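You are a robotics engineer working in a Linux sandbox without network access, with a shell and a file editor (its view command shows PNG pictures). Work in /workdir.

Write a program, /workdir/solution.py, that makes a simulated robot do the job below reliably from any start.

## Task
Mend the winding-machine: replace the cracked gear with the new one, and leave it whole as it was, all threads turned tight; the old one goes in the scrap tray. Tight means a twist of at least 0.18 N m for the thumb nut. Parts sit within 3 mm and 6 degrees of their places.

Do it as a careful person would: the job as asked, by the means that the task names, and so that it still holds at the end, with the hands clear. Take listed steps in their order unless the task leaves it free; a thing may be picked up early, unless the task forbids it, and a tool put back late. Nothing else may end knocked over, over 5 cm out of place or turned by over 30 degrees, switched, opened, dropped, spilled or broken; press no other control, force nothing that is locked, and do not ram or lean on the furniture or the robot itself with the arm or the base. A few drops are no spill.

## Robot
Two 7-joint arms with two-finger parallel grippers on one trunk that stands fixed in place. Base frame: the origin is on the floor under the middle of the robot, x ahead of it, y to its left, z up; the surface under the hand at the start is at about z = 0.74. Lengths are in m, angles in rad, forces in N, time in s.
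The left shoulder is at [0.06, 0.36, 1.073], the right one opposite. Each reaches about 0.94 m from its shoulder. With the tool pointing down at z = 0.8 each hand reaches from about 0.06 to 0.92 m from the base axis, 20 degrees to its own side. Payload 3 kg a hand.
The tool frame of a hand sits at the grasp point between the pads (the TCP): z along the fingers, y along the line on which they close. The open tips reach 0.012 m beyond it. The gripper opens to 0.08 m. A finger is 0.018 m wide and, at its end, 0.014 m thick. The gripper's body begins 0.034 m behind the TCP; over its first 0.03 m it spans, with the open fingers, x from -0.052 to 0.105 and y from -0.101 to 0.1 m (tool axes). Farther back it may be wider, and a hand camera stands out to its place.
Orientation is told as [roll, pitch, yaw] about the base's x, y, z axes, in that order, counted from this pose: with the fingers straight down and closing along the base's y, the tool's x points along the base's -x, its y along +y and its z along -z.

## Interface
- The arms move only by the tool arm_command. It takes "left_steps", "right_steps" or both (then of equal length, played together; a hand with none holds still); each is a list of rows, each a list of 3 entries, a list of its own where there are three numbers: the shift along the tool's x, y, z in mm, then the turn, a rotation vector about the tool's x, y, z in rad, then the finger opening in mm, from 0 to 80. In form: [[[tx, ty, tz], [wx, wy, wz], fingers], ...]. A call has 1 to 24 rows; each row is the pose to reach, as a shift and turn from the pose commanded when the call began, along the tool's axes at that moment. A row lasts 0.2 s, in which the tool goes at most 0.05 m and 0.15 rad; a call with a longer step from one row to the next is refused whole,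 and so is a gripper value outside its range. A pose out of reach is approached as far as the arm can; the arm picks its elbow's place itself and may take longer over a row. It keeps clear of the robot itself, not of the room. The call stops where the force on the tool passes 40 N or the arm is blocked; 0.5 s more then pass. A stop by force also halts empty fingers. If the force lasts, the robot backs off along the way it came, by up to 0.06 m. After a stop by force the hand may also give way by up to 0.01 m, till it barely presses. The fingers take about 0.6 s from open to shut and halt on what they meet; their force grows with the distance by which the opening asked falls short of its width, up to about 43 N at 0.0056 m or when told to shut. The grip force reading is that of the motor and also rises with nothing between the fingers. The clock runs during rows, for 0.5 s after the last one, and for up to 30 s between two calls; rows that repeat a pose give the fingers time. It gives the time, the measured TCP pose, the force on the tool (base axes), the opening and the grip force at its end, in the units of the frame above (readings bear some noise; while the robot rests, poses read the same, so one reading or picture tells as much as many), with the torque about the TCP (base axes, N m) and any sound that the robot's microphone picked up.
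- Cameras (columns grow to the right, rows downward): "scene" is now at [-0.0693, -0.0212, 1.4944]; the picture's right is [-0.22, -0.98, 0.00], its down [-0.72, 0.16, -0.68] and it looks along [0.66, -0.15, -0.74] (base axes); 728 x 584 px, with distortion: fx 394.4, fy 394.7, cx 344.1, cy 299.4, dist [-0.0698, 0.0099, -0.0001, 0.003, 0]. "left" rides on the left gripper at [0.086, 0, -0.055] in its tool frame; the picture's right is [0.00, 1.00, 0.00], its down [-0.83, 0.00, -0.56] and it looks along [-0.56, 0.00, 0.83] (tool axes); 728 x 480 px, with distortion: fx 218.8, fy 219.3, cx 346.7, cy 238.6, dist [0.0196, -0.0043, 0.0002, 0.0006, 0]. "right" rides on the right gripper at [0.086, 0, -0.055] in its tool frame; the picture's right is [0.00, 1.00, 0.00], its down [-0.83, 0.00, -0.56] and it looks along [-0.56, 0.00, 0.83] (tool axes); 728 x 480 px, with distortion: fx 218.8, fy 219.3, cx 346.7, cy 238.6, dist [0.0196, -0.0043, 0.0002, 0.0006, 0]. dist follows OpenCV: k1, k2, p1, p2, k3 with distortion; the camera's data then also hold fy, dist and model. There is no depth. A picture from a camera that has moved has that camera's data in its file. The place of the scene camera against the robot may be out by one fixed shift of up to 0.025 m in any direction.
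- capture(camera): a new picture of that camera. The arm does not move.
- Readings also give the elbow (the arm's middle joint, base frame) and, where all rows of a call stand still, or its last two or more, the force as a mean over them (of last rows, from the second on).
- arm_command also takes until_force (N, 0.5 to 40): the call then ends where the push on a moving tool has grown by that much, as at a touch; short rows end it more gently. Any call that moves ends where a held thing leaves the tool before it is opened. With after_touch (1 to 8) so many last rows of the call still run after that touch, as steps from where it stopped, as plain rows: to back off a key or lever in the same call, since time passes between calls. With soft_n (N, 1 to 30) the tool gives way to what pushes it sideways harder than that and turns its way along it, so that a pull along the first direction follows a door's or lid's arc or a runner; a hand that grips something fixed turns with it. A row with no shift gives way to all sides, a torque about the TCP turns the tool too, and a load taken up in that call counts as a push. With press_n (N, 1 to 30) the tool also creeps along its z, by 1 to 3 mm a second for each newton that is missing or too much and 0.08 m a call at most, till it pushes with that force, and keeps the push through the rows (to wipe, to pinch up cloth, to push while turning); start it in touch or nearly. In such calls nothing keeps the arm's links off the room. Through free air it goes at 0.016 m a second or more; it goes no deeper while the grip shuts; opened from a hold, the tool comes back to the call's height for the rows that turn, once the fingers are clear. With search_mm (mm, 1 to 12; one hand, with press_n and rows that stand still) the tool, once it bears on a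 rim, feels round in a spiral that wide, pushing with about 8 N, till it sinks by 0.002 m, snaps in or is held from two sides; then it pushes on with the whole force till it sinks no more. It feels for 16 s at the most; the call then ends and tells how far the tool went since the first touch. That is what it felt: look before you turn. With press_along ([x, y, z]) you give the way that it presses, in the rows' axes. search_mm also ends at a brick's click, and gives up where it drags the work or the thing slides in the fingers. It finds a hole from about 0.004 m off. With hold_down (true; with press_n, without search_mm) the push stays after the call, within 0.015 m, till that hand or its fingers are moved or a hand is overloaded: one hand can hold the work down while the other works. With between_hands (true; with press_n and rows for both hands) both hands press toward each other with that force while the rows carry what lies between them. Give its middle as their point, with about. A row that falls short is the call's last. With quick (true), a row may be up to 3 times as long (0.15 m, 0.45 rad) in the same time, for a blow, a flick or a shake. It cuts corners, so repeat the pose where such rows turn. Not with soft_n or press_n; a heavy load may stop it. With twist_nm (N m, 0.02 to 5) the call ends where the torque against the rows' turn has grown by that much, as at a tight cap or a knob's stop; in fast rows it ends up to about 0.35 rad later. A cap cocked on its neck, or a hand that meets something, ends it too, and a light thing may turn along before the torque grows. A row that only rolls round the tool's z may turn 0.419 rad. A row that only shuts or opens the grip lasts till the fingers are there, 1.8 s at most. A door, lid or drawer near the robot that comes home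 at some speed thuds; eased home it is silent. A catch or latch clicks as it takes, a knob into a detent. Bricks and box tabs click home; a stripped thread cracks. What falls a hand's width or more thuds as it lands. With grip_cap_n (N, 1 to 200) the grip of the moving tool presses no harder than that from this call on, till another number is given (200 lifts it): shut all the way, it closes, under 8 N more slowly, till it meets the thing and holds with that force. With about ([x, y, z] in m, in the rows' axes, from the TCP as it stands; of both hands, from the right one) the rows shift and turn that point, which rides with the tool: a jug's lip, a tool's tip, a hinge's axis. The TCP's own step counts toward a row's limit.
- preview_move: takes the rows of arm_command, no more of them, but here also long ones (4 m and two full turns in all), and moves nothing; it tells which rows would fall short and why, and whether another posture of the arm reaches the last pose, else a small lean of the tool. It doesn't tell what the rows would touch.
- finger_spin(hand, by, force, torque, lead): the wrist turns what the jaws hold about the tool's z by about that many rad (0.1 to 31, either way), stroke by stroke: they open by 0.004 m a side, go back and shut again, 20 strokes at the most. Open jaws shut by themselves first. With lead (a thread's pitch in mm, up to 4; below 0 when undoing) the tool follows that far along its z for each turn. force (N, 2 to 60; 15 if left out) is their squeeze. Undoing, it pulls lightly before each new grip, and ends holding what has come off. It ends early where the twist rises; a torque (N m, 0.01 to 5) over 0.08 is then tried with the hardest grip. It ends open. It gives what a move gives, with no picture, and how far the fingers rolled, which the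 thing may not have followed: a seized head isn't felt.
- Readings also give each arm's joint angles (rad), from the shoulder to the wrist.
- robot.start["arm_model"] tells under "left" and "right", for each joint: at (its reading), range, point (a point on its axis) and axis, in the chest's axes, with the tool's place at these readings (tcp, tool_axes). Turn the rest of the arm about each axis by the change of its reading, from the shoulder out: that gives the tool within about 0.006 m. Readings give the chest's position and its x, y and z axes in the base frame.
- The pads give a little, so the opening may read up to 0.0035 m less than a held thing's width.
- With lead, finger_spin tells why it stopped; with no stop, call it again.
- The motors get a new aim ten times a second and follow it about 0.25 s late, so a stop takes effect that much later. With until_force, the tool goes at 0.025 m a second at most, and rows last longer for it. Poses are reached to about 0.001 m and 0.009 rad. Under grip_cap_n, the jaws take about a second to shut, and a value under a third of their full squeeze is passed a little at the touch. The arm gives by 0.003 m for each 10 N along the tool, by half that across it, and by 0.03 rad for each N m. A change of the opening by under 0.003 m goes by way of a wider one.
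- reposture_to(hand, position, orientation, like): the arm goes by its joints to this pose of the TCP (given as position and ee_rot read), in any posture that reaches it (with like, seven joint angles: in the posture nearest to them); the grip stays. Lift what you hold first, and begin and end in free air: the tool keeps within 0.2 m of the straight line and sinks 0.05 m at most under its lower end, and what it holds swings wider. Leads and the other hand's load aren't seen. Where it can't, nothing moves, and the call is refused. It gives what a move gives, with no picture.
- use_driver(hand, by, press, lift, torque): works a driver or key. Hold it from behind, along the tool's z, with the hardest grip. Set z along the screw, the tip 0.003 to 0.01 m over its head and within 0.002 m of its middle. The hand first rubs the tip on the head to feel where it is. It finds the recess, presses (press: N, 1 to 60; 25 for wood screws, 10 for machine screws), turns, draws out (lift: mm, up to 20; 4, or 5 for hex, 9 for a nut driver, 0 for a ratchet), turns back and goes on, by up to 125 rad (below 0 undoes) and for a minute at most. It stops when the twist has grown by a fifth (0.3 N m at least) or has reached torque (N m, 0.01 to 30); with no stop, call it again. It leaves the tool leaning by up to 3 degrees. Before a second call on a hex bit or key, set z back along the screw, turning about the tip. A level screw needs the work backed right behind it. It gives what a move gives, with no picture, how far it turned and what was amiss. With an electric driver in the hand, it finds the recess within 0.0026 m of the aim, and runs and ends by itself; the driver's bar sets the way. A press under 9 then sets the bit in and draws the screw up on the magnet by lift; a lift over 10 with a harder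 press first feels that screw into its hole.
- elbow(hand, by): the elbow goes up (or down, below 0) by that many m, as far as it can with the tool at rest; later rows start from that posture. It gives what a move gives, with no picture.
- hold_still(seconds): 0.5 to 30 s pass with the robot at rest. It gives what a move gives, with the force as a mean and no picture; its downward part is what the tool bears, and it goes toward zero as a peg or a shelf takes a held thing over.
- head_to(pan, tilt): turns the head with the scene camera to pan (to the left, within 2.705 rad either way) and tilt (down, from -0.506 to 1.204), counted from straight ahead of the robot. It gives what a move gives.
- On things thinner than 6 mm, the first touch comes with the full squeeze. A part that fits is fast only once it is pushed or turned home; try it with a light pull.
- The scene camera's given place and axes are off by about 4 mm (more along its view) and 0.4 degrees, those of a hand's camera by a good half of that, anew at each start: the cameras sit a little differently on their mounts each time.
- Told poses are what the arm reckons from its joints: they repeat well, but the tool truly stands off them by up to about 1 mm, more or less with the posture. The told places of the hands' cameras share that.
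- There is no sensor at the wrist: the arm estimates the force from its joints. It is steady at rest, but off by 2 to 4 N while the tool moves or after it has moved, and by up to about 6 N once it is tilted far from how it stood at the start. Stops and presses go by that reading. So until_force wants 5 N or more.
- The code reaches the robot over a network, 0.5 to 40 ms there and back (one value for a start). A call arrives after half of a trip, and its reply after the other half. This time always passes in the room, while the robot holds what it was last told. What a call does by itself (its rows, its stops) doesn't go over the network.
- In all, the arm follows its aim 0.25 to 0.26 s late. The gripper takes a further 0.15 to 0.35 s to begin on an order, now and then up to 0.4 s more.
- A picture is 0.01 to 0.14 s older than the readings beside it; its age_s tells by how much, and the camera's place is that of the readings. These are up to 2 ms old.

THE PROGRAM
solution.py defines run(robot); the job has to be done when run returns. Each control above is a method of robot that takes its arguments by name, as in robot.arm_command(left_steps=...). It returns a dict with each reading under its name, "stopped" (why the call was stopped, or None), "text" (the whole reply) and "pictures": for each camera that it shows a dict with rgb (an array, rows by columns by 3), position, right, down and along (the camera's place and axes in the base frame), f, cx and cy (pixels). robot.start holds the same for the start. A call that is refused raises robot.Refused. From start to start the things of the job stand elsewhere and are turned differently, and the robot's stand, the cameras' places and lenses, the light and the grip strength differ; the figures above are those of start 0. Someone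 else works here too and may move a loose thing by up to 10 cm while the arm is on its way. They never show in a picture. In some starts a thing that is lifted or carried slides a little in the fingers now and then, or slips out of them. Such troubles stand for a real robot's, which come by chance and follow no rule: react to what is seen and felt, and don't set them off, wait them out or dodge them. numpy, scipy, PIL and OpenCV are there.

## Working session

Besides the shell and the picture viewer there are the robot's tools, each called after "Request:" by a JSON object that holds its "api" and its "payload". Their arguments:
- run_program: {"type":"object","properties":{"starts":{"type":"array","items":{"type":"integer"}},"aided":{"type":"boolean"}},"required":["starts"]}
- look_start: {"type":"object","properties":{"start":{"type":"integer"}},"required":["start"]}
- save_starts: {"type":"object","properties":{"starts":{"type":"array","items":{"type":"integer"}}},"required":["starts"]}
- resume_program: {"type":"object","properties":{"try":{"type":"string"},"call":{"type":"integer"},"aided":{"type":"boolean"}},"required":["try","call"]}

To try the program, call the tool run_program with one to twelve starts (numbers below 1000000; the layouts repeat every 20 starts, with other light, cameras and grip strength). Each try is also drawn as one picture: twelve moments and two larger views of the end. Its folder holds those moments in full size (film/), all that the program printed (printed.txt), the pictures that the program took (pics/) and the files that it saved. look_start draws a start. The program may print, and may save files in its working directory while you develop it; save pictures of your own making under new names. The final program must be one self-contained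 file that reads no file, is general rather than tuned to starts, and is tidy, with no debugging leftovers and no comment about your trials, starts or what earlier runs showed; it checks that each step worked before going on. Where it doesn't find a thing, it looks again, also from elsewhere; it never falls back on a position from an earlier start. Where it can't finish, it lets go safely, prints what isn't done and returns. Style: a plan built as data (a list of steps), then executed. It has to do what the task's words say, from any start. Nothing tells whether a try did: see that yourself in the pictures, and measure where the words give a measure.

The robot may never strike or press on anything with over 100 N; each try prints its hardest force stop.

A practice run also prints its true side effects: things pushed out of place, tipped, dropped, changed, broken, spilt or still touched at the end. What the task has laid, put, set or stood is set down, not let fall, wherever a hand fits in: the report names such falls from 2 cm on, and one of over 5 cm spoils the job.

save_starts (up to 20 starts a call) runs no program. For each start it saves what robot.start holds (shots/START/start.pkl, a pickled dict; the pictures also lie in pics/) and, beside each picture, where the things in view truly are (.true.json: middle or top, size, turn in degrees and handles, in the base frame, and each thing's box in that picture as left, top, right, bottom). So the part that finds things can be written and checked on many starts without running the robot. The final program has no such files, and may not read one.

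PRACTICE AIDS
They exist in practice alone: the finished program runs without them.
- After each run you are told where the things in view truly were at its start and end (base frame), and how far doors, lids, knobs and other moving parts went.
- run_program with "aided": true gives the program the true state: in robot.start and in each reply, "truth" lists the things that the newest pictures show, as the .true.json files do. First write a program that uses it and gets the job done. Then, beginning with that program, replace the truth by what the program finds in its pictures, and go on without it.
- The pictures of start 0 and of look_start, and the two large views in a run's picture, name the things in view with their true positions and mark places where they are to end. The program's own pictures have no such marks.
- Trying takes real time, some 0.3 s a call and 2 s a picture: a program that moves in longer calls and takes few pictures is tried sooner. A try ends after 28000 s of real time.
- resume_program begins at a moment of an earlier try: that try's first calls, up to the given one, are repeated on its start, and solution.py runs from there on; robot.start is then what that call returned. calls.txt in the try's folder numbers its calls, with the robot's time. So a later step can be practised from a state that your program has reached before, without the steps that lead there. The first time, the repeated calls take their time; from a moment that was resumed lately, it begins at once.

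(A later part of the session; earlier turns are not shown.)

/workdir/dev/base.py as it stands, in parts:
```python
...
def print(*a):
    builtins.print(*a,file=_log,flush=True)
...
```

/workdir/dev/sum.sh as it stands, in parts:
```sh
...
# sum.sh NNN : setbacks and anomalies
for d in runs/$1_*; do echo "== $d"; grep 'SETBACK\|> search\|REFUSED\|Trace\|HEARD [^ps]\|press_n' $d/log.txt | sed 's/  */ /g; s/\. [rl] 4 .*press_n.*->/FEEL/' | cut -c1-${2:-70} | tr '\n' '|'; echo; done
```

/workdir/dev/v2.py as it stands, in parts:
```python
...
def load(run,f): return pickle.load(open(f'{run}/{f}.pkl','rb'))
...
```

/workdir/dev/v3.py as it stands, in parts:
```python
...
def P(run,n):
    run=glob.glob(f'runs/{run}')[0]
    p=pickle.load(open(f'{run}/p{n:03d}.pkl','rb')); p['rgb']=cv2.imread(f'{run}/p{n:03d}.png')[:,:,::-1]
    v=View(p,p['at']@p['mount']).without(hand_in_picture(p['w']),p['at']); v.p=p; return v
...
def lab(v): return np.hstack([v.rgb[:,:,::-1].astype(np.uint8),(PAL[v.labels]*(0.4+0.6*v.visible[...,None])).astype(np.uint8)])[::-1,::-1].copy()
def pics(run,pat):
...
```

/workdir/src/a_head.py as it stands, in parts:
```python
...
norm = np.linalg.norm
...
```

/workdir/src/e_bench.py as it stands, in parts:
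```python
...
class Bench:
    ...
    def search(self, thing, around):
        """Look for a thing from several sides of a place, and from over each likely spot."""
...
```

```bash
cd /workdir && awk '$1>=728 && $1<=825' runs/012_start19/log.txt | cut -c1-190
```

```text
 728.5      . r 10 [ 0.6  0.1 19.9] -0.01 0 {'until_force': 16.0} -> [ 632.7 -120.8  818.7] [-0.4  0.  -0.4] w17.1 f [-1.3 -2.4 -0.5] tz 0.13 q7 0.661 stopped in row 10 (right hand): the for
 728.5    INSERTED cap turn None rel (0.5 -0.2 -1.0 y0.1 t0.1) ERR [ 0.6  0.1 -1.1] yaw -0.1 tilt 0
 729.6    . r 1 [-0.  0. -0.] -0.00 36.0  -> [ 632.5 -120.4  818.6] [-0.4  0.  -0.4] w36.0 f [-1.1 -1.6 -0.5] tz 0.06 q7 0.663  
 730.5    . r 1 [ -0.   -0.2 -25.8] -0.00 36.0  -> [ 632.2 -120.7  844.6] [-0.4 -0.1 -0.4] w36.0 f [-0.3 -1.4 -1.3] tz -0.05 q7 0.644  
 731.5    . r 2 [-46.  -30.3 -56. ] -0.01 36.0  -> [ 678.7 -150.   900.6] [0.1 0.1 0.2] w36.0 f [-0.8 -0.2 -1.1] tz -0.11 q7 0.511  
 731.5    PIC 64 right
 731.5    SIGHT winder (633.0 -151.0 750.8 y-0.1 t0.2) moved [ 0.1 -0.1 -0.1] share 0.96 ERR [ 0.  -0.  -0.2] yaw -0.1 tilt 0
 731.5    SIGHT cap (633.3 -121.0 804.7 y-0.0 t0.0) moved [ 0.2 -0.2  0. ] share 0.94 ERR [ 0.3 -0.  -0.3] yaw -0.0 tilt 0
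 731.5  > fit cone
 732.3    . r 1 [ 0.7 -1.  -0.2] 0.00 36.0  -> [ 677.7 -151.1  901.4] [ 0.   0.  -0.3] w36.0 f [-0.3  0.1 -1.1] tz -0.08 q7 0.52  
 732.3    PIC 65 right
 732.3    SIGHT winder (632.9 -150.8 750.8 y-0.2 t0.2) moved [-0.1  0.2  0. ] share 0.96 ERR [-0.1  0.2 -0.2] yaw -0.2 tilt 0
 732.3    > take_hold cone
 734.7      . r 8 [189.1 240.2  41.9] -0.01 50.0  -> [489.8  88.6 857.8] [-0.3 -0.2 -0.1] w50.1 f [ 0.2 -1.5 -1. ] tz -0.1 q7 1.068  
 734.7      PIC 66 right
 734.7      SIGHT cone (490.0 90.3 750.6 y0.0 t0.0) moved [ 0.1  0.1 -0. ] share 0.95 ERR [-0.   0.3 -0.4] yaw -13.0 tilt 0
 735.4      . r 1 [-0.2  1.7 -0. ] -0.00 50.0  -> [489.8  90.6 858. ] [-0.3 -0.2  0. ] w50.1 f [-0.4 -1.1 -1.2] tz 0.02 q7 1.068  
 736.2      . r 1 [-0.2 -0.3  0.2] -0.00 50.0  -> [489.8  90.3 857.9] [0.3 0.3 0. ] w50.1 f [-0.8 -1.1 -0.9] tz 0.08 q7 1.058  
 738.9      . r 11 [-0.4 -0.3 50.3] -0.00 50.0 {'until_force': 12} -> [490.1  90.8 807.7] [ 0.2 -0.2  0.5] w50.1 f [-0.5 -0.8 -0.6] tz 0.01 q7 1.089  
 739.6      . r 1 [ 0.1 -0.5  0.1] 0.01 50.0  -> [490.1  89.4 807.4] [-0.3 -0.1  0. ] w50.1 f [-0.6 -1.  -0.9] tz -0.08 q7 1.098  
 740.3      . r 1 [ 0.1  0.9 -0.2] -0.00 50.0  -> [489.7  90.6 807.3] [-0.3 -0.1  0. ] w50.1 f [-0.7 -0.9 -1.1] tz -0.14 q7 1.1  
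 742.0      . r 1 [-0.  0. -0.] 0.00 0  -> [489.8  90.9 807.6] [ 0.   0.2 -0.3] w29.7 f [-0.6 -0.7 -0.4] tz -0.07 q7 1.098  
 742.0    HELD cone w29.7 (0.1 0.0 -56.7 y0.0 t0.3) ERR [-0.2 -0.1 -0.1] yaw -13.3 tilt 0
 742.0    > lift
 742.9      . r 2 [ 0.  0. -6.] -0.00 0 {'until_force': 7.0} -> [489.6  90.7 813.2] [ 0.   0.2 -0.3] w29.7 f [-0.6 -1.2 -1.8] tz -0.12 q7 1.093  
 742.9    > insert cone
 744.5      . r 4 [  0.3   0.  -84.4] -0.00 0  -> [489.6  90.6 897.6] [-0.1  0.3 -0.4] w29.7 f [-1.2 -1.9 -2.3] tz -0.13 q7 1.04  
 747.6      . r 13 [-145.  -282.4   -0.2] -0.00 0  -> [ 633.3 -191.5  897.7] [-0.2  0.  -0.1] w29.7 f [-0.5 -1.2 -2.3] tz -0.02 q7 0.466  
 748.5      . r 2 [ 0.7 -1.2 27.1] 0.00 0  -> [ 633.2 -193.8  870.7] [-0.4 -0.5 -0.2] w29.7 f [-1.  -1.9 -0.6] tz 0.2 q7 0.49  
 748.5      > check_hold
 748.5        PIC 67 right
 748.5        INHAND cone [  3.   -0.   -4.3  -2.5 -46.4  -6.8] share 0.49 ERR [-0.2 -0.1  0. ] yaw -13.2 tilt 1
 748.5        SETBACK the cone has slid in the fingers
 748.5  > recover
 748.5    > lift
 749.5      . r 2 [-0. -0. -6.] -0.00 0 {'until_force': 7.0} -> [ 632.7 -193.7  877.2] [-0.4 -0.5 -0.2] w29.7 f [-0.9 -1.7 -1.4] tz 0.0 q7 0.485  
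 749.5    > put_aside
 750.6      . r 1 [ -0.2  -0.1 -20.4] -0.00 0  -> [ 632.5 -193.3  897.1] [-0.4 -0.5 -0.2] w29.7 f [-1.7 -1.1 -2. ] tz 0.04 q7 0.468  
 753.7      . r 13 [147.6 282.1  -3.7] -0.00 0  -> [485.7  88.5 897.4] [-0.5 -0.2  0. ] w29.7 f [-1.  -1.9 -0.8] tz -0.01 q7 1.045  
 754.8      . r 3 [ 0.2  1.3 60.1] 0.00 0  -> [485.7  89.8 837.6] [ 0.  -0.1  0. ] w29.7 f [-1.3 -1.6 -0.8] tz 0.02 q7 1.086  
 754.8      PIC 68 right
 755.8      . r 1 [ 0.  -0.6 18.3] 0.00 0  -> [485.3  88.9 819. ] [-0.6 -0.1 -0.5] w29.7 f [-1.2 -1.3 -1.2] tz 0.04 q7 1.11  
 757.6      . r 8 [-0.4  0.6 19.7] -0.01 0 {'until_force': 6} -> [485.9  89.9 807.5] [-0.2  0.  -0.2] w29.7 f [-1.9 -1.2 -0.7] tz 0.02 q7 1.108 stopped in row 7 (right hand): the force on th
 758.8      . r 1 [-0.  0.  0.] -0.00 50.0  -> [485.9  89.9 807.5] [-0.2 -0.1 -0.2] w49.8 f [-1.7 -1.3 -0.5] tz 0.01 q7 1.108  
 759.7      . r 2 [ -0.1  -0.2 -52.2] -0.00 50.0  -> [485.6  89.2 859.3] [-0.2 -0.1 -0.2] w49.8 f [-0.8 -1.9 -2.2] tz -0.15 q7 1.068  
 760.4    . r 1 [ 0.  0. -0.] -0.00 50.0  -> [485.6  89.4 859.2] [-0.2  0.  -0.2] w49.8 f [-1.1 -1.8 -2. ] tz -0.15 q7 1.066  
 761.1    . r 1 [ -0.   -0.1 -30. ] -0.00 50.0  -> [486.4  89.1 889.1] [-0.2 -0.1 -0.2] w49.8 f [-1.1 -2.1 -1.1] tz -0.08 q7 1.042  
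 761.1  > fit cone
 763.5    . r 8 [-192.5 -239.2  -10.4] -0.00 50.0  -> [ 678.2 -149.8  900.8] [0.  0.2 0.2] w49.8 f [-1.4 -0.3 -1.4] tz -0.01 q7 0.506  
 763.5    PIC 69 right
 763.5    SIGHT winder (633.0 -151.0 750.9 y-0.1 t0.2) moved [ 0.1 -0.2  0.1] share 0.97 ERR [ 0.  -0.  -0.1] yaw -0.1 tilt 0
 763.5    > take_hold cone
 766.0      . r 8 [191.5 239.2  42. ] 0.01 50.0  -> [485.6  89.3 859.2] [ 0.  -0.1  0. ] w49.8 f [-1.6 -0.4 -0.4] tz 0.01 q7 1.061  
 766.0      PIC 70 right
 766.0      SIGHT cone (486.6 90.2 750.6 y-0.2 t0.0) moved [ 0.6  1.2 -0. ] share 0.95 ERR [ 0.6  0.2 -0.4] yaw -13.2 tilt 0
 766.8      . r 1 [-1.   0.9  0. ] 0.00 50.0  -> [486.5  88.9 859.2] [ 0.2 -0.1  0. ] w49.8 f [-1.5 -0.7 -0.4] tz 0.01 q7 1.058  
 767.5      . r 1 [-0.1  1.3  0. ] 0.00 50.0  -> [486.8  90.4 859.5] [-0.3  0.  -0.5] w49.8 f [-1.4 -0.4 -0.7] tz 0.01 q7 1.07  
 770.2      . r 11 [ 0.2  0.  51.9] -0.01 50.0 {'until_force': 12} -> [486.9  90.2 807.3] [ 0.   0.  -0.2] w49.8 f [-2.5 -2.4 -1.3] tz 0.08 q7 1.096  
 771.9      . r 1 [-0.  0. -0.] 0.00 0  -> [486.9  90.2 807.4] [ 0.   0.  -0.2] w29.7 f [-2.6 -1.6 -1.4] tz 0.03 q7 1.096  
 771.9    HELD cone w29.7 (-0.3 0.0 -56.7 y0.1 t0.0) ERR [ 0.6  0.2 -0.3] yaw -13.2 tilt 1
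 771.9    > lift
 772.8      . r 2 [-0.  0. -6.] 0.00 0 {'until_force': 7.0} -> [486.6  90.4 813.5] [ 0.   0.  -0.2] w29.7 f [-2.4 -1.  -1.7] tz -0.08 q7 1.093  
 772.8    > insert cone
 774.4      . r 4 [ -0.    0.  -84.1] 0.00 0  -> [486.   90.6 897.1] [-0.1  0.  -0.2] w29.7 f [-1.3 -0.8 -1.3] tz 0.0 q7 1.026  
 777.5      . r 13 [-148.5 -283.3    0.1] -0.00 0  -> [ 634.2 -192.8  896.9] [ 0.   0.  -0.1] w29.1 f [-1.4 -1.4 -1.5] tz 0.05 q7 0.447  
 778.4      . r 2 [ 0.8 -0.5 26.2] 0.00 0  -> [ 633.9 -193.9  870.8] [ 0.   0.  -0.2] w29.1 f [-1.7 -2.4 -1.7] tz 0.03 q7 0.464  
 778.4      > check_hold
 778.4        PIC 71 right
 778.4        INHAND cone [ -0.7  -0.2  -2.7  -3.8  30.3 -10.2] share 0.67 ERR [-0.5  0.1  3.1] yaw -11.1 tilt 0
 779.2      . r 1 [0.5 0.6 6.1] -0.00 0  -> [ 632.7 -192.7  864.8] [-0.5  0.  -0.1] w29.1 f [-1.6 -3.2 -1.5] tz 0.02 q7 0.478  
 779.9      . r 1 [-0.7 -0.6  0.1] 0.00 0  -> [ 633.8 -192.8  864.5] [-0.2  0.  -0.1] w29.1 f [-2.  -1.9 -1.3] tz 0.0 q7 0.473  
 782.3      . r 12 [ 0.4 -0.4 22.8] 0.00 0 {'until_force': 7.0} -> [ 633.9 -193.8  853.1] [ 0.   0.  -0.1] w29.1 f [-0.7 -2.3 -1. ] tz -0.02 q7 0.476 stopped in row 9 (right hand): the force
 783.0      . r 1 [-0.  0. -2.] -0.00 0  -> [ 633.8 -194.   855.1] [ 0.   0.  -0.1] w29.1 f [-0.6 -2.3 -2. ] tz -0.1 q7 0.475  
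 800.1      . r 4 [-0.  0. -0.] -0.00 0 {'press_n': 10.0, 'search_mm': 4} -> [ 633.6 -193.6  853.2] [-0.1  0.4 -0.5] w29.1 f [-2.9 -0.8  7.3] tz 0.02 q7 0.471  
 800.9      . r 1 [ 0. -0. -3.] 0.00 0  -> [ 633.6 -193.7  853.2] [-0.1  0.4 -0.5] w29.1 f [-2.  -0.4  1.6] tz 0.02 q7 0.471  
 801.6      . r 1 [ 0.2  0.4 -3. ] -0.09 0  -> [ 632.7 -192.9  855.8] [-0.2 -0.1  5. ] w29.1 f [-1.  -1.7 -1. ] tz -0.07 q7 0.391  
 802.3      . r 1 [-0.6 -0.4 -0.4] 0.00 0  -> [ 633.7 -193.4  855.7] [-0.2 -0.1  4.9] w29.1 f [-1.5 -1.5 -0.7] tz -0.1 q7 0.391  
 803.5      . r 7 [ 0.3  0.2 14. ] 0.00 0 {'until_force': 7.0} -> [ 633.8 -193.   853.2] [-0.2 -0.1  4.9] w29.1 f [-1.  -1.2 -0.4] tz -0.02 q7 0.393 stopped in row 3 (right hand): the force 
 804.2      . r 1 [-0. -0. -2.] -0.00 0  -> [ 633.7 -193.1  855.3] [-0.2 -0.1  4.9] w29.1 f [-1.1 -1.1 -0.7] tz -0.03 q7 0.391  
 821.3      . r 4 [-0.  0. -0.] -0.00 0 {'press_n': 10.0, 'search_mm': 4} -> [ 630.5 -195.1  853.4] [ 1.8 -0.7  3.8] w29.1 f [4.6 0.9 5.1] tz -0.09 q7 0.367  
 822.0      . r 1 [-0.   0.1 -3. ] 0.00 0  -> [ 629.8 -195.5  853.6] [ 1.9 -0.6  3.8] w29.1 f [4.6 0.6 1.8] tz -0.13 q7 0.367  
 822.9      . r 2 [-3.7  2.1 -2.7] 0.16 0  -> [ 631.2 -193.5  853.9] [-0.4  0.7 -4.9] w29.1 f [-1.5  1.3 -1.1] tz -0.07 q7 0.536  
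 823.7      . r 1 [-2.1  0.4 -2.5] 0.01 0  -> [ 631.6 -193.4  855.3] [-0.4  0.6 -5.4] w29.1 f [-2.9  0.5 -2.2] tz -0.11 q7 0.545  
```

```bash
cd /workdir && for s in 10 16 0; do echo == $s; awk '/> tighten/{f=1;print} /PIC/{f=0} f&&/twist_nm/' runs/012_start$s/log.txt | sed 's/  */ /g; s/stopped in row/STOP/; s/(right hand)//' | cut -c1-200 | awk '{print}' | sed 's/\[ *-\?0\. *-\?0\. */[/' ; done | head -90
```

```text
== 10
 440.7 > tighten first nut
 448.3 . r 12 [0.7] 4.55 0 {'twist_nm': 0.175} -> [ 483.4 -199.4 812.1] [ -0.2 0.3 -58.3] w24.9 f [-0.7 -0.4 -0.8] tz -0.06 q7 1.361 
 457.0 . r 12 [0.7] 4.55 0 {'twist_nm': 0.175} -> [ 484.6 -200.6 810.8] [ 0.1 -0.1 -66.2] w25.2 f [ 3.4 -2.6 0.6] tz 0.02 q7 1.492 
 466.3 . r 12 [0.7] 4.55 0 {'twist_nm': 0.175} -> [ 484.7 -200.7 810.2] [ 0. 0. -65.8] w24.6 f [ 3.7 -2.2 0. ] tz 0.04 q7 1.463 
 475.7 . r 12 [0.7] 4.55 0 {'twist_nm': 0.175} -> [ 484.3 -200.3 808.8] [ -0.1 0. -67.5] w24.9 f [ 3.1 -2.7 -0.4] tz -0.08 q7 1.478 
 484.3 . r 12 [0.7] 4.55 0 {'twist_nm': 0.175} -> [ 484.1 -200.3 808.8] [ -0.1 0. -67.7] w25.2 f [ 3.9 -2.4 0.1] tz 0.01 q7 1.473 
 492.8 . r 12 [0.7] 4.55 0 {'twist_nm': 0.175} -> [ 484.3 -200.4 808. ] [ 0. 0.1 -69.1] w24.6 f [ 3.6 -3.3 0.6] tz 0.0 q7 1.484 
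 501.6 . r 12 [0.7] 4.55 0 {'twist_nm': 0.175} -> [ 484.1 -200.4 807.4] [ 0. -0.1 -69.3] w24.9 f [ 2.6 -1.6 -0.3] tz 0.09 q7 1.487 
 510.6 . r 12 [0.] 4.55 0 {'twist_nm': 0.175} -> [ 483.9 -200.3 806.5] [ -0.2 0.2 -69.6] w25.2 f [ 0.9 -2.8 -0.3] tz -0.06 q7 1.478 
 518.8 . r 12 [0.] 4.55 0 {'twist_nm': 0.175} -> [ 484.2 -200.3 806.8] [ 0. -0.2 -70.2] w24.6 f [ 3.1 -3.2 -0.5] tz -0.03 q7 1.496 
 528.3 . r 23 [0.2] 1.10 0 {'twist_nm': 0.35} -> [ 484.4 -199.8 807.6] [ 0. 0. 29.] w25.2 f [ 3.7 1.5 -0.7] tz 0.07 q7 -0.038 
 536.4 . r 23 [0.] 1.10 0 {'twist_nm': 0.35} -> [ 483.9 -199.9 806.9] [ 0.1 0. 73.2] w24.6 f [-1. 0.1 0.7] tz -0.09 q7 -0.719 STOP 12 : the torque grew by the amount asked; the commanded pose i
 541.6 . r 23 [0.] 1.10 0 {'twist_nm': 0.35} -> [ 483.7 -199.5 806.9] [ 0. 0.1 98.3] w24.6 f [1. 0. 0.2] tz -0.29 q7 -1.096 STOP 5 : the torque grew by the amount asked; the commanded pose is n
 563.1 > tighten second nut
 571.6 . r 12 [0.7] 4.55 0 {'twist_nm': 0.175} -> [483.5 0.7 811.2] [ 0. 0.1 -35.3] w24.6 f [-2.8 1.7 0.2] tz -0.04 q7 1.408 
 579.9 . r 12 [0.7] 4.55 0 {'twist_nm': 0.175} -> [483.7 0.4 810.7] [ 0. -0.1 -40.3] w25.2 f [-0.6 -0.2 0.5] tz 0.02 q7 1.494 
 588.8 . r 12 [0.7] 4.55 0 {'twist_nm': 0.175} -> [483.5 0.5 809.9] [ -0.2 -0.1 -40.6] w24.9 f [-2.2 0.2 0.2] tz 0.03 q7 1.489 
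 598.2 . r 12 [0.7] 4.55 0 {'twist_nm': 0.175} -> [483.6 0.6 808.5] [ -0.1 0. -41. ] w24.6 f [-3.3 0.5 -0.8] tz -0.09 q7 1.497 
 607.1 . r 12 [0.7] 4.55 0 {'twist_nm': 0.175} -> [484. 0.4 808.3] [ -0.3 0.1 -40.3] w24.9 f [-2.7 1.3 -0.4] tz -0.11 q7 1.475 
 616.1 . r 12 [0.7] 4.55 0 {'twist_nm': 0.175} -> [484.3 0.2 807.2] [ 0.1 -0.3 -40.9] w25.2 f [ 0.2 1.3 -0.4] tz 0.05 q7 1.497 
 624.6 . r 12 [0.7] 4.55 0 {'twist_nm': 0.175} -> [484.2 0.5 807. ] [ 0.1 -0.1 -40.7] w24.6 f [-2.5 1.4 0.9] tz -0.06 q7 1.499 
 633.8 . r 12 [0.] 4.55 0 {'twist_nm': 0.175} -> [484.4 0.1 806.2] [ 0. -0.2 -40.1] w24.9 f [ 1. 1.5 -1.2] tz 0.09 q7 1.48 
 640.7 . r 12 [0.] 4.55 0 {'twist_nm': 0.175} -> [485. -0.2 806.4] [ 0. -0.3 136.6] w24.6 f [0.5 1.2 0. ] tz -0.04 q7 -1.22 STOP 6 : the torque grew by the amount asked; the commanded pose is n
 648.3 . r 23 [0.] 1.10 0 {'twist_nm': 0.35} -> [484.7 -0.2 806.4] [ 0. -0.3 107.9] w24.6 f [0.7 0.7 0. ] tz -0.31 q7 -0.778 STOP 14 : the torque grew by the amount asked; the commanded pose is
 652.5 . r 23 [0.] 1.10 0 {'twist_nm': 0.35} -> [484.6 0. 806.8] [ 0. -0.2 138. ] w24.6 f [1.4 0.9 0.7] tz -0.2 q7 -1.246 STOP 3 : the torque grew by the amount asked; the commanded pose is now
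== 16
 427.8 > tighten first nut
 435.6 . r 12 [0.7] 4.55 0 {'twist_nm': 0.175} -> [ 584.7 -349.9 811.6] [ 0. 0. -82.] w25.0 f [-2. 1.5 0.1] tz 0.03 q7 1.311 
 443.8 . r 12 [0.7] 4.55 0 {'twist_nm': 0.175} -> [ 584.9 -350.6 810.3] [ 0.1 0.1 -92.1] w24.8 f [ 0.7 0.2 -0.8] tz 0.04 q7 1.461 
 452.7 . r 12 [0.7] 4.55 0 {'twist_nm': 0.175} -> [ 585. -350.7 810.1] [ 0.3 0.1 -93.8] w25.0 f [ 0.6 1.5 -0.4] tz -0.02 q7 1.492 
 461.7 . r 12 [0.7] 4.55 0 {'twist_nm': 0.175} -> [ 585.1 -350.6 809.4] [ 0. 0. -93.6] w25.0 f [-0.5 -2.8 -0.1] tz 0.03 q7 1.48 
 469.9 . r 12 [0.7] 4.55 0 {'twist_nm': 0.175} -> [ 584.9 -350.7 808.7] [ 0.2 -0.1 -94.1] w24.8 f [-1.2 -1.9 -0.8] tz 0.09 q7 1.492 
 478.4 . r 12 [0.] 4.55 0 {'twist_nm': 0.175} -> [ 585. -350.8 807.4] [ 0. 0. -93.9] w25.0 f [ 2.1 -1. 0.2] tz 0.05 q7 1.487 
 488.5 . r 12 [0.7] 4.55 0 {'twist_nm': 0.175} -> [ 585. -351.4 807.8] [ 0. -0.1 -94.3] w25.3 f [-1. -2.7 -0.3] tz 0.01 q7 1.501 
 497.2 . r 12 [0.] 4.55 0 {'twist_nm': 0.175} -> [ 585.3 -350.8 807.3] [ 0.2 -0.1 -93.5] w24.8 f [-1.4 -2.7 1.4] tz 0.03 q7 1.477 
 503.9 . r 12 [0.] 4.55 0 {'twist_nm': 0.175} -> [ 585. -350.5 807.5] [-0.3 0. 91. ] w24.8 f [ 1.8 1.4 -1.3] tz -0.03 q7 -1.319 STOP 5 : the torque grew by the amount asked; the commanded pose 
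 509.5 . r 23 [0.] 1.10 0 {'twist_nm': 0.35} -> [ 585.1 -350.5 807.5] [-0.2 0. 81.5] w24.8 f [ 3.2 2. -0.3] tz -0.09 q7 -1.175 STOP 5 : the torque grew by the amount asked; the commanded pose i
 513.9 . r 23 [0.] 1.10 0 {'twist_nm': 0.35} -> [ 585.1 -350.1 807.6] [-0.1 0. 83.3] w24.8 f [1.5 0.7 1.2] tz 0.06 q7 -1.203 STOP 4 : the torque grew by the amount asked; the commanded pose is 
 534.4 > tighten second nut
 542.3 . r 12 [0.7] 4.55 0 {'twist_nm': 0.175} -> [ 584.7 -150.3 812.1] [ -0.1 -0.1 -55.8] w25.0 f [-2.6 1.1 -0.7] tz 0.09 q7 1.349 
 551.8 . r 12 [0.7] 4.55 0 {'twist_nm': 0.175} -> [ 585. -150. 811.4] [ 0.1 -0.1 -64.1] w25.0 f [-1.4 2.1 -1.3] tz -0.05 q7 1.487 
 559.9 . r 12 [0.7] 4.55 0 {'twist_nm': 0.175} -> [ 585. -150.2 810.7] [ 0. 0. -64.6] w25.3 f [-1.9 2.3 -1.3] tz 0.07 q7 1.492 
 569.1 . r 12 [0.7] 4.55 0 {'twist_nm': 0.175} -> [ 584.9 -150. 810. ] [ 0.1 -0.1 -52.4] w24.8 f [ 1.1 2.2 -0.8] tz 0.05 q7 1.302 STOP 12 : the torque grew by the amount asked; the commanded po
 578.2 . r 23 [0.2] 1.10 0 {'twist_nm': 0.35} -> [ 585.6 -150.4 810.4] [ 0.2 -0.2 35.8] w24.8 f [ 6.3 2.2 -0.8] tz 0.1 q7 -0.061 
 585.5 . r 12 [0.7] 4.55 0 {'twist_nm': 0.175} -> [ 585.3 -150.9 809.7] [ 0.2 -0.1 -53.1] w25.0 f [ 1.5 -0.1 -0.4] tz 0.15 q7 1.304 
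 594.1 . r 12 [0.7] 4.55 0 {'twist_nm': 0.175} -> [ 585.2 -150.9 808.9] [ 0. 0. -63.9] w24.8 f [ 4.5 1.8 -1.5] tz 0.02 q7 1.468 
 602.2 . r 12 [0.7] 4.55 0 {'twist_nm': 0.175} -> [ 585.4 -150.7 808.5] [ 0.2 -0.1 -65.4] w25.0 f [0.4 0.8 1.8] tz 0.09 q7 1.494 
 610.3 . r 12 [0.7] 4.55 0 {'twist_nm': 0.175} -> [ 585.4 -150.9 807.6] [ -0.1 -0.1 -65.3] w25.3 f [ 4.1 -0.1 -1. ] tz -0.03 q7 1.494 
 616.6 . r 12 [0.7] 4.55 0 {'twist_nm': 0.175} -> [ 585. -150.7 807.3] [ -0.1 -0.1 157.7] w24.8 f [ 0.3 -0.1 0.3] tz -0.2 q7 -1.915 STOP 4 : the torque grew by the amount asked; the commanded p
 622.9 . r 23 [0.2] 1.10 0 {'twist_nm': 0.35} -> [ 585.1 -150.7 807.7] [ -0.1 -0.4 113.3] w24.8 f [ 3.6 2.1 -0.5] tz 0.0 q7 -1.236 STOP 5 : the torque grew by the amount asked; the commanded po
 626.9 . r 23 [0.2] 1.10 0 {'twist_nm': 0.35} -> [ 585.1 -150.7 807.8] [ -0.1 -0.4 115.6] w24.8 f [ 3.3 2.5 -1.5] tz -0.11 q7 -1.272 STOP 3 : the torque grew by the amount asked; the commanded 
== 0
 422.8 > tighten first nut
 430.3 . r 12 [0.7] 4.55 0 {'twist_nm': 0.175} -> [ 584.1 -250.3 812.6] [ 0.1 -0.2 -70.3] w25.1 f [-3.3 1.9 -0.4] tz 0.13 q7 1.335 
 440.2 . r 12 [0.7] 4.55 0 {'twist_nm': 0.175} -> [ 584. -250.3 811.7] [ -0.1 -0.1 -78.9] w24.6 f [-4. 2.4 -1.2] tz -0.03 q7 1.456 
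 447.5 . r 12 [0.7] 4.55 0 {'twist_nm': 0.175} -> [ 584.4 -251.6 811.6] [ 0.2 0.3 118.7] w25.1 f [-0.1 0.7 0. ] tz 0.28 q7 -1.564 STOP 4 : the torque grew by the amount asked; the commanded pos
 458.1 . r 23 [0.2] 1.10 0 {'twist_nm': 0.35} -> [ 583.9 -251.5 811.4] [ 0.1 0.3 42.6] w24.6 f [-4.3 1.4 0.4] tz 0.11 q7 -0.407 
 466.1 . r 12 [0.7] 4.55 0 {'twist_nm': 0.175} -> [ 584.3 -250.7 811.7] [ 0. -0.2 -66.4] w24.4 f [-0.2 2.7 2.5] tz 0.12 q7 1.26 
 474.4 . r 12 [0.7] 4.55 0 {'twist_nm': 0.175} -> [ 584. -251.1 810.7] [ 0. 0.1 69.2] w25.1 f [ 1.3 -0.8 1.4] tz 0.11 q7 -0.813 STOP 6 : the torque grew by the amount asked; the commanded pose 
 482.7 . r 23 [0.2] 1.10 0 {'twist_nm': 0.35} -> [ 584. -251.2 811. ] [-0.1 -0.2 36. ] w25.0 f [-0.7 0.4 2.9] tz 0.07 q7 -0.309 
 490.7 . r 12 [0.7] 4.55 0 {'twist_nm': 0.175} -> [ 583.6 -251. 810.4] [ 0. 0.1 -20.6] w25.0 f [0.3 0. 1.2] tz 0.26 q7 0.55 STOP 11 : the torque grew by the amount asked; the commanded pose is 
 501.2 . r 23 [0.2] 1.10 0 {'twist_nm': 0.35} -> [ 583.8 -251.3 810.4] [-0.1 0. 24.7] w24.4 f [ 1.3 -0.5 0. ] tz 0.02 q7 -0.138 
 508.7 . r 12 [0.7] 4.55 0 {'twist_nm': 0.175} -> [ 583.6 -251.5 810. ] [ 0. -0.2 20.1] w25.0 f [0.9 0.7 0.7] tz 0.33 q7 -0.07 STOP 10 : the torque grew by the amount asked; the commanded pose 
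 518.3 . r 23 [0.2] 1.10 0 {'twist_nm': 0.35} -> [ 583.5 -251.5 810. ] [ 0. -0.4 29.6] w24.4 f [-1. 1.2 -1. ] tz 0.05 q7 -0.216 
 525.7 . r 12 [0.7] 4.55 0 {'twist_nm': 0.175} -> [ 583.6 -251.1 809.9] [ 0.1 0. -68.4] w25.0 f [-1. 2.4 3.6] tz -0.02 q7 1.274 
 532.4 . r 12 [0.7] 4.55 0 {'twist_nm': 0.175} -> [ 583.6 -251.8 809. ] [ -0.2 0. 104.3] w24.6 f [ 1.2 2. -0.4] tz 0.1 q7 -1.351 STOP 4 : the torque grew by the amount asked; the commanded pose
 540.9 . r 23 [0.2] 1.10 0 {'twist_nm': 0.35} -> [ 583.6 -251.6 808.9] [-0.1 -0.2 40.7] w24.6 f [-1. -0.9 0.1] tz -0.02 q7 -0.384 
 547.5 . r 12 [0.7] 4.55 0 {'twist_nm': 0.175} -> [ 583.9 -251.5 808.6] [ 0. -0.4 8.8] w24.4 f [-0.5 -1.3 -0.6] tz 0.07 q7 0.103 STOP 10 : the torque grew by the amount asked; the commanded pos
 551.9 . r 23 [0.2] 1.10 0 {'twist_nm': 0.35} -> [ 583.5 -252.1 809. ] [-0.3 0. 91.3] w24.6 f [ 2.4 -0.1 -0.1] tz 0.03 q7 -1.15 STOP 2 : the torque grew by the amount asked; the commanded pose 
 556.4 . r 23 [0.2] 1.10 0 {'twist_nm': 0.35} -> [ 583.5 -251.8 809. ] [-0.2 0. 98.1] w24.4 f [ 2. 2.1 -0.9] tz -0.24 q7 -1.253 STOP 3 : the torque grew by the amount asked; the commanded pose 
 577.4 > tighten second nut
 583.6 . r 12 [0.7] 4.55 0 {'twist_nm': 0.175} -> [586.2 -52.2 812. ] [ 0.2 -0.1 158.2] w24.6 f [-1. 1. 0.] tz 0.18 q7 -1.805 STOP 3 : the torque grew by the amount asked; the commanded pose is
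 593.9 . r 23 [0.2] 1.10 0 {'twist_nm': 0.35} -> [585.1 -52.1 812.1] [-0.1 0.4 68.2] w24.6 f [-4.6 -4.1 2.6] tz 0.2 q7 -0.408 
 600.1 . r 12 [0.7] 4.55 0 {'twist_nm': 0.175} -> [585.7 -51.7 812.1] [ 0.1 0. 173.5] w24.6 f [-0.9 1.3 0.4] tz 0.13 q7 -2.058 STOP 3 : the torque grew by the amount asked; the commanded pose i
 609.5 . r 23 [0.2] 1.10 0 {'twist_nm': 0.35} -> [585.4 -52.1 812.3] [-0.1 -0.3 69. ] w25.0 f [-1.2 0.6 1.9] tz -0.09 q7 -0.442 
 616.6 . r 12 [0.7] 4.55 0 {'twist_nm': 0.175} -> [585.7 -51. 811.6] [ 0.2 0. -42. ] w25.0 f [-3.1 0.2 2.8] tz -0.03 q7 1.251 
 623.4 . r 12 [0.7] 4.55 0 {'twist_nm': 0.175} -> [586.2 -51.7 810.6] [ 0. -0.1 175. ] w24.6 f [1.1 0.4 1.1] tz 0.06 q7 -2.094 STOP 3 : the torque grew by the amount asked; the commanded pose i
 631.6 . r 23 [0.2] 1.10 0 {'twist_nm': 0.35} -> [585.7 -51.6 810.4] [ 0. -0.1 68.7] w25.1 f [ 0.8 -0.9 -0.4] tz 0.06 q7 -0.45 
 637.2 . r 12 [0.7] 4.55 0 {'twist_nm': 0.175} -> [586.1 -51.6 810.6] [ -0.1 -0.2 166.3] w25.1 f [-0.3 -0.8 0. ] tz 0.17 q7 -1.967 STOP 3 : the torque grew by the amount asked; the commanded po
 646.1 . r 23 [0.2] 1.10 0 {'twist_nm': 0.35} -> [585.8 -51.5 810.5] [ 0.1 -0.4 66.7] w25.0 f [ 0.2 -0.6 -0.2] tz 0.1 q7 -0.433 
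 653.9 . r 12 [0.7] 4.55 0 {'twist_nm': 0.175} -> [585.5 -52. 809.9] [ 0. -0.3 43.9] w25.0 f [ 0.6 0.1 -0.8] tz 0.21 q7 -0.086 STOP 9 : the torque grew by the amount asked; the commanded pose i
 663.7 . r 23 [0.2] 1.10 0 {'twist_nm': 0.35} -> [585.7 -51.6 810.4] [-0.2 -0.3 52.5] w25.0 f [-1.7 0. 2.6] tz 0.14 q7 -0.216 
 672.1 . r 12 [0.7] 4.55 0 {'twist_nm': 0.175} -> [585.7 -51.5 809.8] [-0.1 -0.3 24.4] w24.6 f [0. 0.5 0.3] tz 0.13 q7 0.206 STOP 10 : the torque grew by the amount asked; the commanded pose is
 680.8 . r 23 [0.2] 1.10 0 {'twist_nm': 0.35} -> [585.4 -51.9 809.6] [-0.3 -0.2 49.9] w24.6 f [-0.4 0. 0. ] tz 0.13 q7 -0.178 
 688.7 . r 12 [0.7] 4.55 0 {'twist_nm': 0.175} -> [585.6 -51.4 809.6] [ 0.1 -0.3 -45.8] w25.1 f [-1.3 1.2 2.1] tz 0.15 q7 1.274 
 695.2 . r 12 [0.7] 4.55 0 {'twist_nm': 0.175} -> [585.9 -52. 808.5] [ -0.2 0.1 131.2] w24.7 f [2.4 1. 0. ] tz 0.03 q7 -1.431 STOP 4 : the torque grew by the amount asked; the commanded pose is
 703.7 . r 23 [0.2] 1.10 0 {'twist_nm': 0.35} -> [585.5 -52.1 808.3] [-0.2 -0.1 62.4] w25.0 f [-0.1 -0.3 1.2] tz 0.02 q7 -0.377 
 709.7 . r 12 [0.7] 4.55 0 {'twist_nm': 0.175} -> [585.8 -52.1 808.6] [ -0.1 0. 104.5] w24.8 f [-1.6 -1.2 2.7] tz 0.2 q7 -1.025 STOP 6 : the torque grew by the amount asked; the commanded pose 
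 718.3 . r 23 [0.2] 1.10 0 {'twist_nm': 0.35} -> [585.3 -52. 808.8] [-0.2 0.1 59.3] w25.1 f [-4.4 0.3 2.5] tz 0.16 q7 -0.33 
```

```bash
cd /workdir && for d in runs/012_*; do echo -n "$d: "; awk '/> inspect/{f=1} f&&/SIGHT/' $d/log.txt | head -8 | sed 's/.*SIGHT \([a-z ]*\) (.*share \([0-9.]*\).*/\1 \2/' | tr '\n' ','; echo; done; grep -l 'not in the fingers' runs/*/log.txt runs/*/printed.txt; grep -c 'slid' runs/01[01]*/log.txt
```

```text
runs/012_start0: winder 0.89,new gear 0.83,bridge 0.80,first nut 1.00,second nut 1.00,crank 0.91,cap 0.94,cone 0.91,
runs/012_start10: winder 0.90,new gear 0.79,bridge 0.78,first nut 1.00,second nut 1.00,crank 0.89,cap 0.91,cone 0.91,
runs/012_start13: winder 0.92,new gear 0.80,bridge 0.76,first nut 0.97,second nut 1.00,crank 0.93,cap 0.92,cone 0.90,
runs/012_start16: winder 0.93,new gear 0.85,bridge 0.82,first nut 0.99,second nut 1.00,crank 0.91,cap 0.86,cone 0.91,
runs/012_start19: winder 0.95,new gear 0.79,bridge 0.75,first nut 1.00,second nut 1.00,crank 0.87,winder 0.98,new gear 0.81,
runs/012_start2: winder 0.88,new gear 0.77,bridge 0.79,first nut 0.95,second nut 1.00,crank 0.93,cap 0.94,cone 0.91,
runs/012_start4: winder 0.93,new gear 0.82,bridge 0.47,winder 0.94,new gear 0.82,bridge 0.64,first nut 0.99,second nut 1.00,
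runs/012_start5: winder 0.93,new gear 0.86,bridge 0.81,first nut 1.00,second nut 1.00,crank 0.88,cap 0.91,cone 0.94,
runs/012_start6: winder 0.88,new gear 0.78,bridge 0.80,first nut 0.96,second nut 1.00,crank 0.92,cap 0.84,cone 0.89,
runs/012_start7: winder 0.93,new gear 0.84,bridge 0.75,first nut 1.00,second nut 1.00,crank 0.89,cap 0.92,cone 0.91,
runs/012_start8: winder 0.90,new gear 0.78,bridge 0.80,first nut 1.00,second nut 1.00,crank 0.91,cap 0.81,cone 0.92,
runs/012_start9: winder 0.96,new gear 0.79,bridge 0.80,first nut 1.00,second nut 1.00,crank 0.90,cap 0.94,cone 0.95,
runs/010_start1/log.txt:0
runs/010_start3/log.txt:1
runs/010_start8/log.txt:0
runs/011_start1/log.txt:0
runs/011_start3/log.txt:0
```

```bash
cd /workdir && cat > dev/nutphase.py <<'E'
import glob,pickle,re,sys,numpy as np
for d in sorted(glob.glob('runs/%s_*'%sys.argv[1])):
    L=open(d+'/log.txt').read().split('\n'); n=0; out=[]
    last=max(glob.glob(d+'/p*.pkl'))
    E=[t for t in pickle.load(open(last,'rb'))['truth'] if t['name']=='thumb nut' and 'centre' in t]
    for l in L:
        m=re.search(r'PIC (\d+)',l)
        if m:n=int(m.group(1))
        if re.search('INHAND .* nut',l):
            p=pickle.load(open(d+'/p%03d.pkl'%n,'rb'))
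            T=[t for t in p['truth'] if t['name']=='thumb nut' and 'centre' in t]
            t=min(T,key=lambda t:np.linalg.norm(np.array(t['centre'])-p['at'][:3,3]))
            e=min(E,key=lambda e:np.linalg.norm(np.array(e['centre'])-p['at'][:3,3]))
            out.append('%5.0f -> %5.0f d %5.0f z %s'%(t['yaw'],e['yaw'],(e['yaw']-t['yaw']+180)%360-180,e['foot_top_z']))
    print(d,*out,sep=' | ')
print(e)
E
python3 dev/nutphase.py 012; tail -5 runs/012_start10/printed.txt; ls runs/012_start10 | grep -v '^p[0-9]'
```

```text
runs/012_start0 |  -107 ->  -128 d   -21 z [0.791, 0.807] |  -136 ->  -161 d   -25 z [0.791, 0.807]
runs/012_start10 |  -140 ->   -65 d    75 z [0.791, 0.807] |  -151 ->  -177 d   -26 z [0.791, 0.807]
runs/012_start13 |  -110 ->  -129 d   -19 z [0.791, 0.807] |  -126 ->  -144 d   -18 z [0.791, 0.807]
runs/012_start16 |   -96 ->  -113 d   -17 z [0.791, 0.807] |  -121 ->  -140 d   -19 z [0.791, 0.807]
runs/012_start19 |   -92 ->  -116 d   -24 z [0.791, 0.807] |  -121 ->  -161 d   -40 z [0.791, 0.807]
runs/012_start2 |  -107 ->  -130 d   -23 z [0.791, 0.807] |  -124 ->  -139 d   -15 z [0.791, 0.807]
runs/012_start4 |  -111 ->  -125 d   -14 z [0.791, 0.807] |  -134 ->  -154 d   -20 z [0.791, 0.807]
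runs/012_start5 |  -112 ->  -125 d   -13 z [0.791, 0.807] |  -140 ->  -161 d   -21 z [0.791, 0.807]
runs/012_start6 |  -148 ->  -169 d   -21 z [0.791, 0.807] |  -123 ->  -142 d   -19 z [0.791, 0.807]
runs/012_start7 |  -109 ->  -132 d   -23 z [0.791, 0.807] |  -123 ->  -149 d   -26 z [0.791, 0.807]
runs/012_start8 |  -112 ->  -133 d   -21 z [0.791, 0.807] |  -126 ->  -142 d   -16 z [0.791, 0.807]
runs/012_start9 |  -123 ->  -155 d   -32 z [0.791, 0.807] |  -137 ->  -156 d   -19 z [0.791, 0.807]
{'name': 'thumb nut', 'centre': [0.584, 0.05, 0.799], 'size': [0.026, 0.026, 0.016], 'yaw': -156.0, 'tilt': 0, 'foot_top_z': [0.791, 0.807]}
The winder is mended.
calls.txt
film
film.png
log.txt
pics
printed.txt
solution.py
```

```bash
cd /workdir && ls dev runs | tr '\n' ' '; grep -l 'ramp\|twist' dev/*.py; for d in runs/011_*; do echo $d; head -c 3500 $d/printed.txt; done
```

```text
dev: ba.py base.py cal_cam.pkl cal_told.pkl colours.py e1.py e2.py e3.py e4.py e5.py e6.py e7.py e8.py ed.py events.py log.py mont.py nutphase.py old shapes0.py sum.sh t1.py t10.py t11.py t12.py t13.py t14.py t2.py t3.py t4.py t5.py t6.py t7.py t8.py t9.py v2.py v3.py vt.py x1.py  runs: 002_start0 003_start0 004_start0 005_start0 006_start1 006_start13 006_start3 007_start1 008_start1 009_start10 009_start16 009_start19 009_start2 009_start4 009_start5 009_start7 009_start8 010_start1 010_start3 010_start8 011_start1 011_start3 012_start0 012_start10 012_start13 012_start16 012_start19 012_start2 012_start4 012_start5 012_start6 012_start7 012_start8 012_start9 dev/e6.py
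dev/e7.py
dev/x1.py
runs/011_start1
The winder is mended.
runs/011_start3
The winder is mended.
```

```bash
cd /workdir && cat dev/x1.py; for d in runs/00[78]_*; do echo $d; cut -c1-170 $d/printed.txt | head -70; done
```

```text
def ramp(job, nut):
    hand = job.hand
    job.take_hold(nut)
    def ny(): return [(t['yaw']) for t in _S.truth if t['name'] in ('thumb nut', 'winder base') and 'centre' in t]
    hand.twist(1.2); _p('RAMP loose', ny())
    for nm in (.1, .1, .15, .15, .2, .2, .25, .25, .3, .3, .35, .35, .4, .4, .5, .5, .6, .7, .8, 1.0, 1.2):
        job.regrip(nut, -1.1); b = yaw_of(hand.at)
        s = hand.twist(-1.1, pace=0.05, twist_nm=nm)
        _p('RAMP', nm, s, 'went %.2f' % wrapped(b - yaw_of(hand.at)), ny(), hand.heard, _S.reply['right_grip_force'])
        if hand.heard or not s and nm > .3: break
    hand.let_go(); job.clear_off(nut)
PLAN = PLAN[:2] + [(ramp, 'first nut'), PLAN[-1]]
runs/007_start1
runs/008_start1
```

```bash
cd /workdir; grep -h 'RAMP' runs/*/log.txt | cut -c1-120 | head -64
```

```text
  84.7  RAMP loose [-90.0, -22.0, -90.0]
  93.0  RAMP 0.1 False went 1.10 [-90.0, -85.0, -90.0]  36.7
  98.4  RAMP 0.1 True went 0.21 [-90.0, -97.0, -90.0]  37.2
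 103.1  RAMP 0.15 True went 0.14 [-90.0, -104.0, -90.0]  36.8
 107.4  RAMP 0.15 True went 0.03 [-90.0, -107.0, -90.0]  36.3
 111.3  RAMP 0.2 True went 0.04 [-90.0, -111.0, -90.0]  36.7
 115.5  RAMP 0.2 True went 0.02 [-90.0, -113.0, -90.0]  37.0
 119.3  RAMP 0.25 True went 0.02 [-90.0, -114.0, -90.0]  37.0
 123.4  RAMP 0.25 True went 0.03 [-90.0, -114.0, -90.0]  36.8
 127.2  RAMP 0.3 True went 0.02 [-90.0, -113.0, -90.0]  36.8
 131.4  RAMP 0.3 True went 0.02 [-90.0, -113.0, -90.0]  37.2
 135.3  RAMP 0.35 True went 0.04 [-90.0, -114.0, -90.0]  36.9
 139.8  RAMP 0.35 True went 0.09 [-90.0, -117.0, -90.0]  37.3
 144.2  RAMP 0.4 True went 0.09 [-90.0, -118.0, -90.0]  37.2
 148.4  RAMP 0.4 True went 0.10 [-90.0, -118.0, -90.0]  36.6
 153.7  RAMP 0.5 True went 0.17 [-90.0, -121.0, -90.0]  36.8
 158.4  RAMP 0.5 True went 0.16 [-90.0, -122.0, -90.0]  37.2
 167.9  RAMP 0.6 False went 1.10 [-90.0, -126.0, -90.0]  36.3
  87.1  RAMP loose [-90.0, -21.0, -90.0]
  95.1  RAMP 0.1 False went 1.10 [-90.0, -82.0, -90.0]  41.3
 100.5  RAMP 0.1 True went 0.05 [-90.0, -85.0, -90.0]  40.9
 106.6  RAMP 0.15 True went 0.32 [-90.0, -98.0, -90.0]  40.8
 110.4  RAMP 0.15 True went 0.06 [-90.0, -101.0, -90.0]  41.0
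 114.3  RAMP 0.2 True went 0.05 [-90.0, -106.0, -90.0]  41.2
 118.1  RAMP 0.2 True went 0.02 [-90.0, -106.0, -90.0]  41.2
 121.9  RAMP 0.25 True went 0.02 [-90.0, -106.0, -90.0]  40.5
 125.8  RAMP 0.25 True went 0.04 [-90.0, -107.0, -90.0]  41.5
 130.2  RAMP 0.3 True went 0.09 [-90.0, -110.0, -90.0]  41.4
 134.4  RAMP 0.3 True went 0.07 [-90.0, -109.0, -90.0]  40.6
 138.4  RAMP 0.35 True went 0.07 [-90.0, -109.0, -90.0]  40.8
 143.6  RAMP 0.35 True went 0.25 [-90.0, -119.0, -90.0]  41.0
 149.2  RAMP 0.4 True went 0.25 [-90.0, -120.0, -90.0]  41.1
 154.9  RAMP 0.4 True went 0.30 [-90.0, -122.0, -90.0]  41.5
 161.2  RAMP 0.5 True went 0.33 [-90.0, -123.0, -90.0]  41.1
 171.4  RAMP 0.5 False went 1.09 [-90.0, -127.0, -90.0]  40.9
```

```bash
cd /workdir && grep -h 'SIGHT bridge' runs/012_start4/log.txt | cut -c1-150; for k in winder 'scrap tray' pinion 'cracked gear' 'new gear' bridge nut crank cap cone; do echo -n "$k: "; grep -h "SIGHT.*$k (" runs/012_*/log.txt | python3 -c "
import sys,re,numpy as np
S=[]
for l in sys.stdin:
    m=re.search(r'share ([\d.]+) ERR \[(.*?)\]',l)
    if m and np.linalg.norm(np.array(m.group(2).split(),float)[:2])<4.5: S.append(float(m.group(1)))
print(len(S),sorted(S)[:10],np.median(S))"; done
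cat > /tmp/a.py <<'E'
exec(open('dev/v3.py').read())
n=pics('012_start4','SETBACK')[0]
v=P('012_start4',n); cv2.imwrite('v/c.png',lab(v))
E
python3 /tmp/a.py
```

```text
 312.7      SIGHT bridge (484.8 -150.3 782.5 y89.8 t0.2) moved [-0.2 -0.   0.1] share 0.85 ERR [-0.2 -0.3 -0.5] yaw -0.2 tilt 0
 331.1    SIGHT bridge (313.7 -150.5 750.8 y90.1 t0.0) moved [0.7 0.5 0.6] share 1.00 ERR [-0.3 -0.5 -0.2] yaw 0.1 tilt 0
 395.3      SIGHT bridge (313.4 -150.5 750.6 y90.1 t0.0) moved [-0.3  0.  -0.2] share 1.00 ERR [-0.6 -0.5 -0.4] yaw 0.1 tilt 0
 418.0    SIGHT bridge (484.0 -150.5 782.5 y89.7 t0.0) moved [-0.5 -0.5 -0. ] share 0.77 ERR [ 0.  -0.5 -0.5] yaw -0.3 tilt 0
 809.9    SIGHT bridge (483.4 -150.4 782.6 y89.8 t0.0) moved [-0.4 -0.9  0. ] share 0.47 ERR [-0.6 -0.4 -0.4] yaw -0.2 tilt 0
 812.4    SIGHT bridge (483.6 -150.3 782.8 y89.8 t0.0) moved [-0.4 -1.   0.1] share 0.64 ERR [-0.4 -0.3 -0.2] yaw -0.2 tilt 0
winder: 267 [0.83, 0.85, 0.85, 0.85, 0.85, 0.85, 0.85, 0.86, 0.86, 0.86] 0.92
scrap tray: 59 [0.23, 0.24, 0.25, 0.25, 0.25, 0.26, 0.28, 0.3, 0.3, 0.31] 0.73
pinion: 14 [0.57, 0.57, 0.59, 0.6, 0.61, 0.61, 0.62, 0.62, 0.64, 0.65] 0.62
cracked gear: 38 [0.61, 0.63, 0.63, 0.64, 0.64, 0.64, 0.66, 0.66, 0.66, 0.67] 0.72
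new gear: 91 [0.37, 0.45, 0.53, 0.56, 0.56, 0.56, 0.57, 0.73, 0.75, 0.76] 0.82
bridge: 67 [0.47, 0.64, 0.73, 0.74, 0.74, 0.75, 0.75, 0.75, 0.75, 0.76] 0.86
nut: 130 [0.8, 0.85, 0.85, 0.86, 0.86, 0.87, 0.87, 0.88, 0.88, 0.88] 0.98
crank: 77 [0.68, 0.69, 0.71, 0.71, 0.71, 0.72, 0.72, 0.73, 0.73, 0.74] 0.89
cap: 59 [0.81, 0.81, 0.84, 0.84, 0.86, 0.88, 0.91, 0.91, 0.91, 0.91] 0.97
cone: 67 [0.85, 0.86, 0.87, 0.88, 0.88, 0.88, 0.89, 0.89, 0.89, 0.9] 0.94
```

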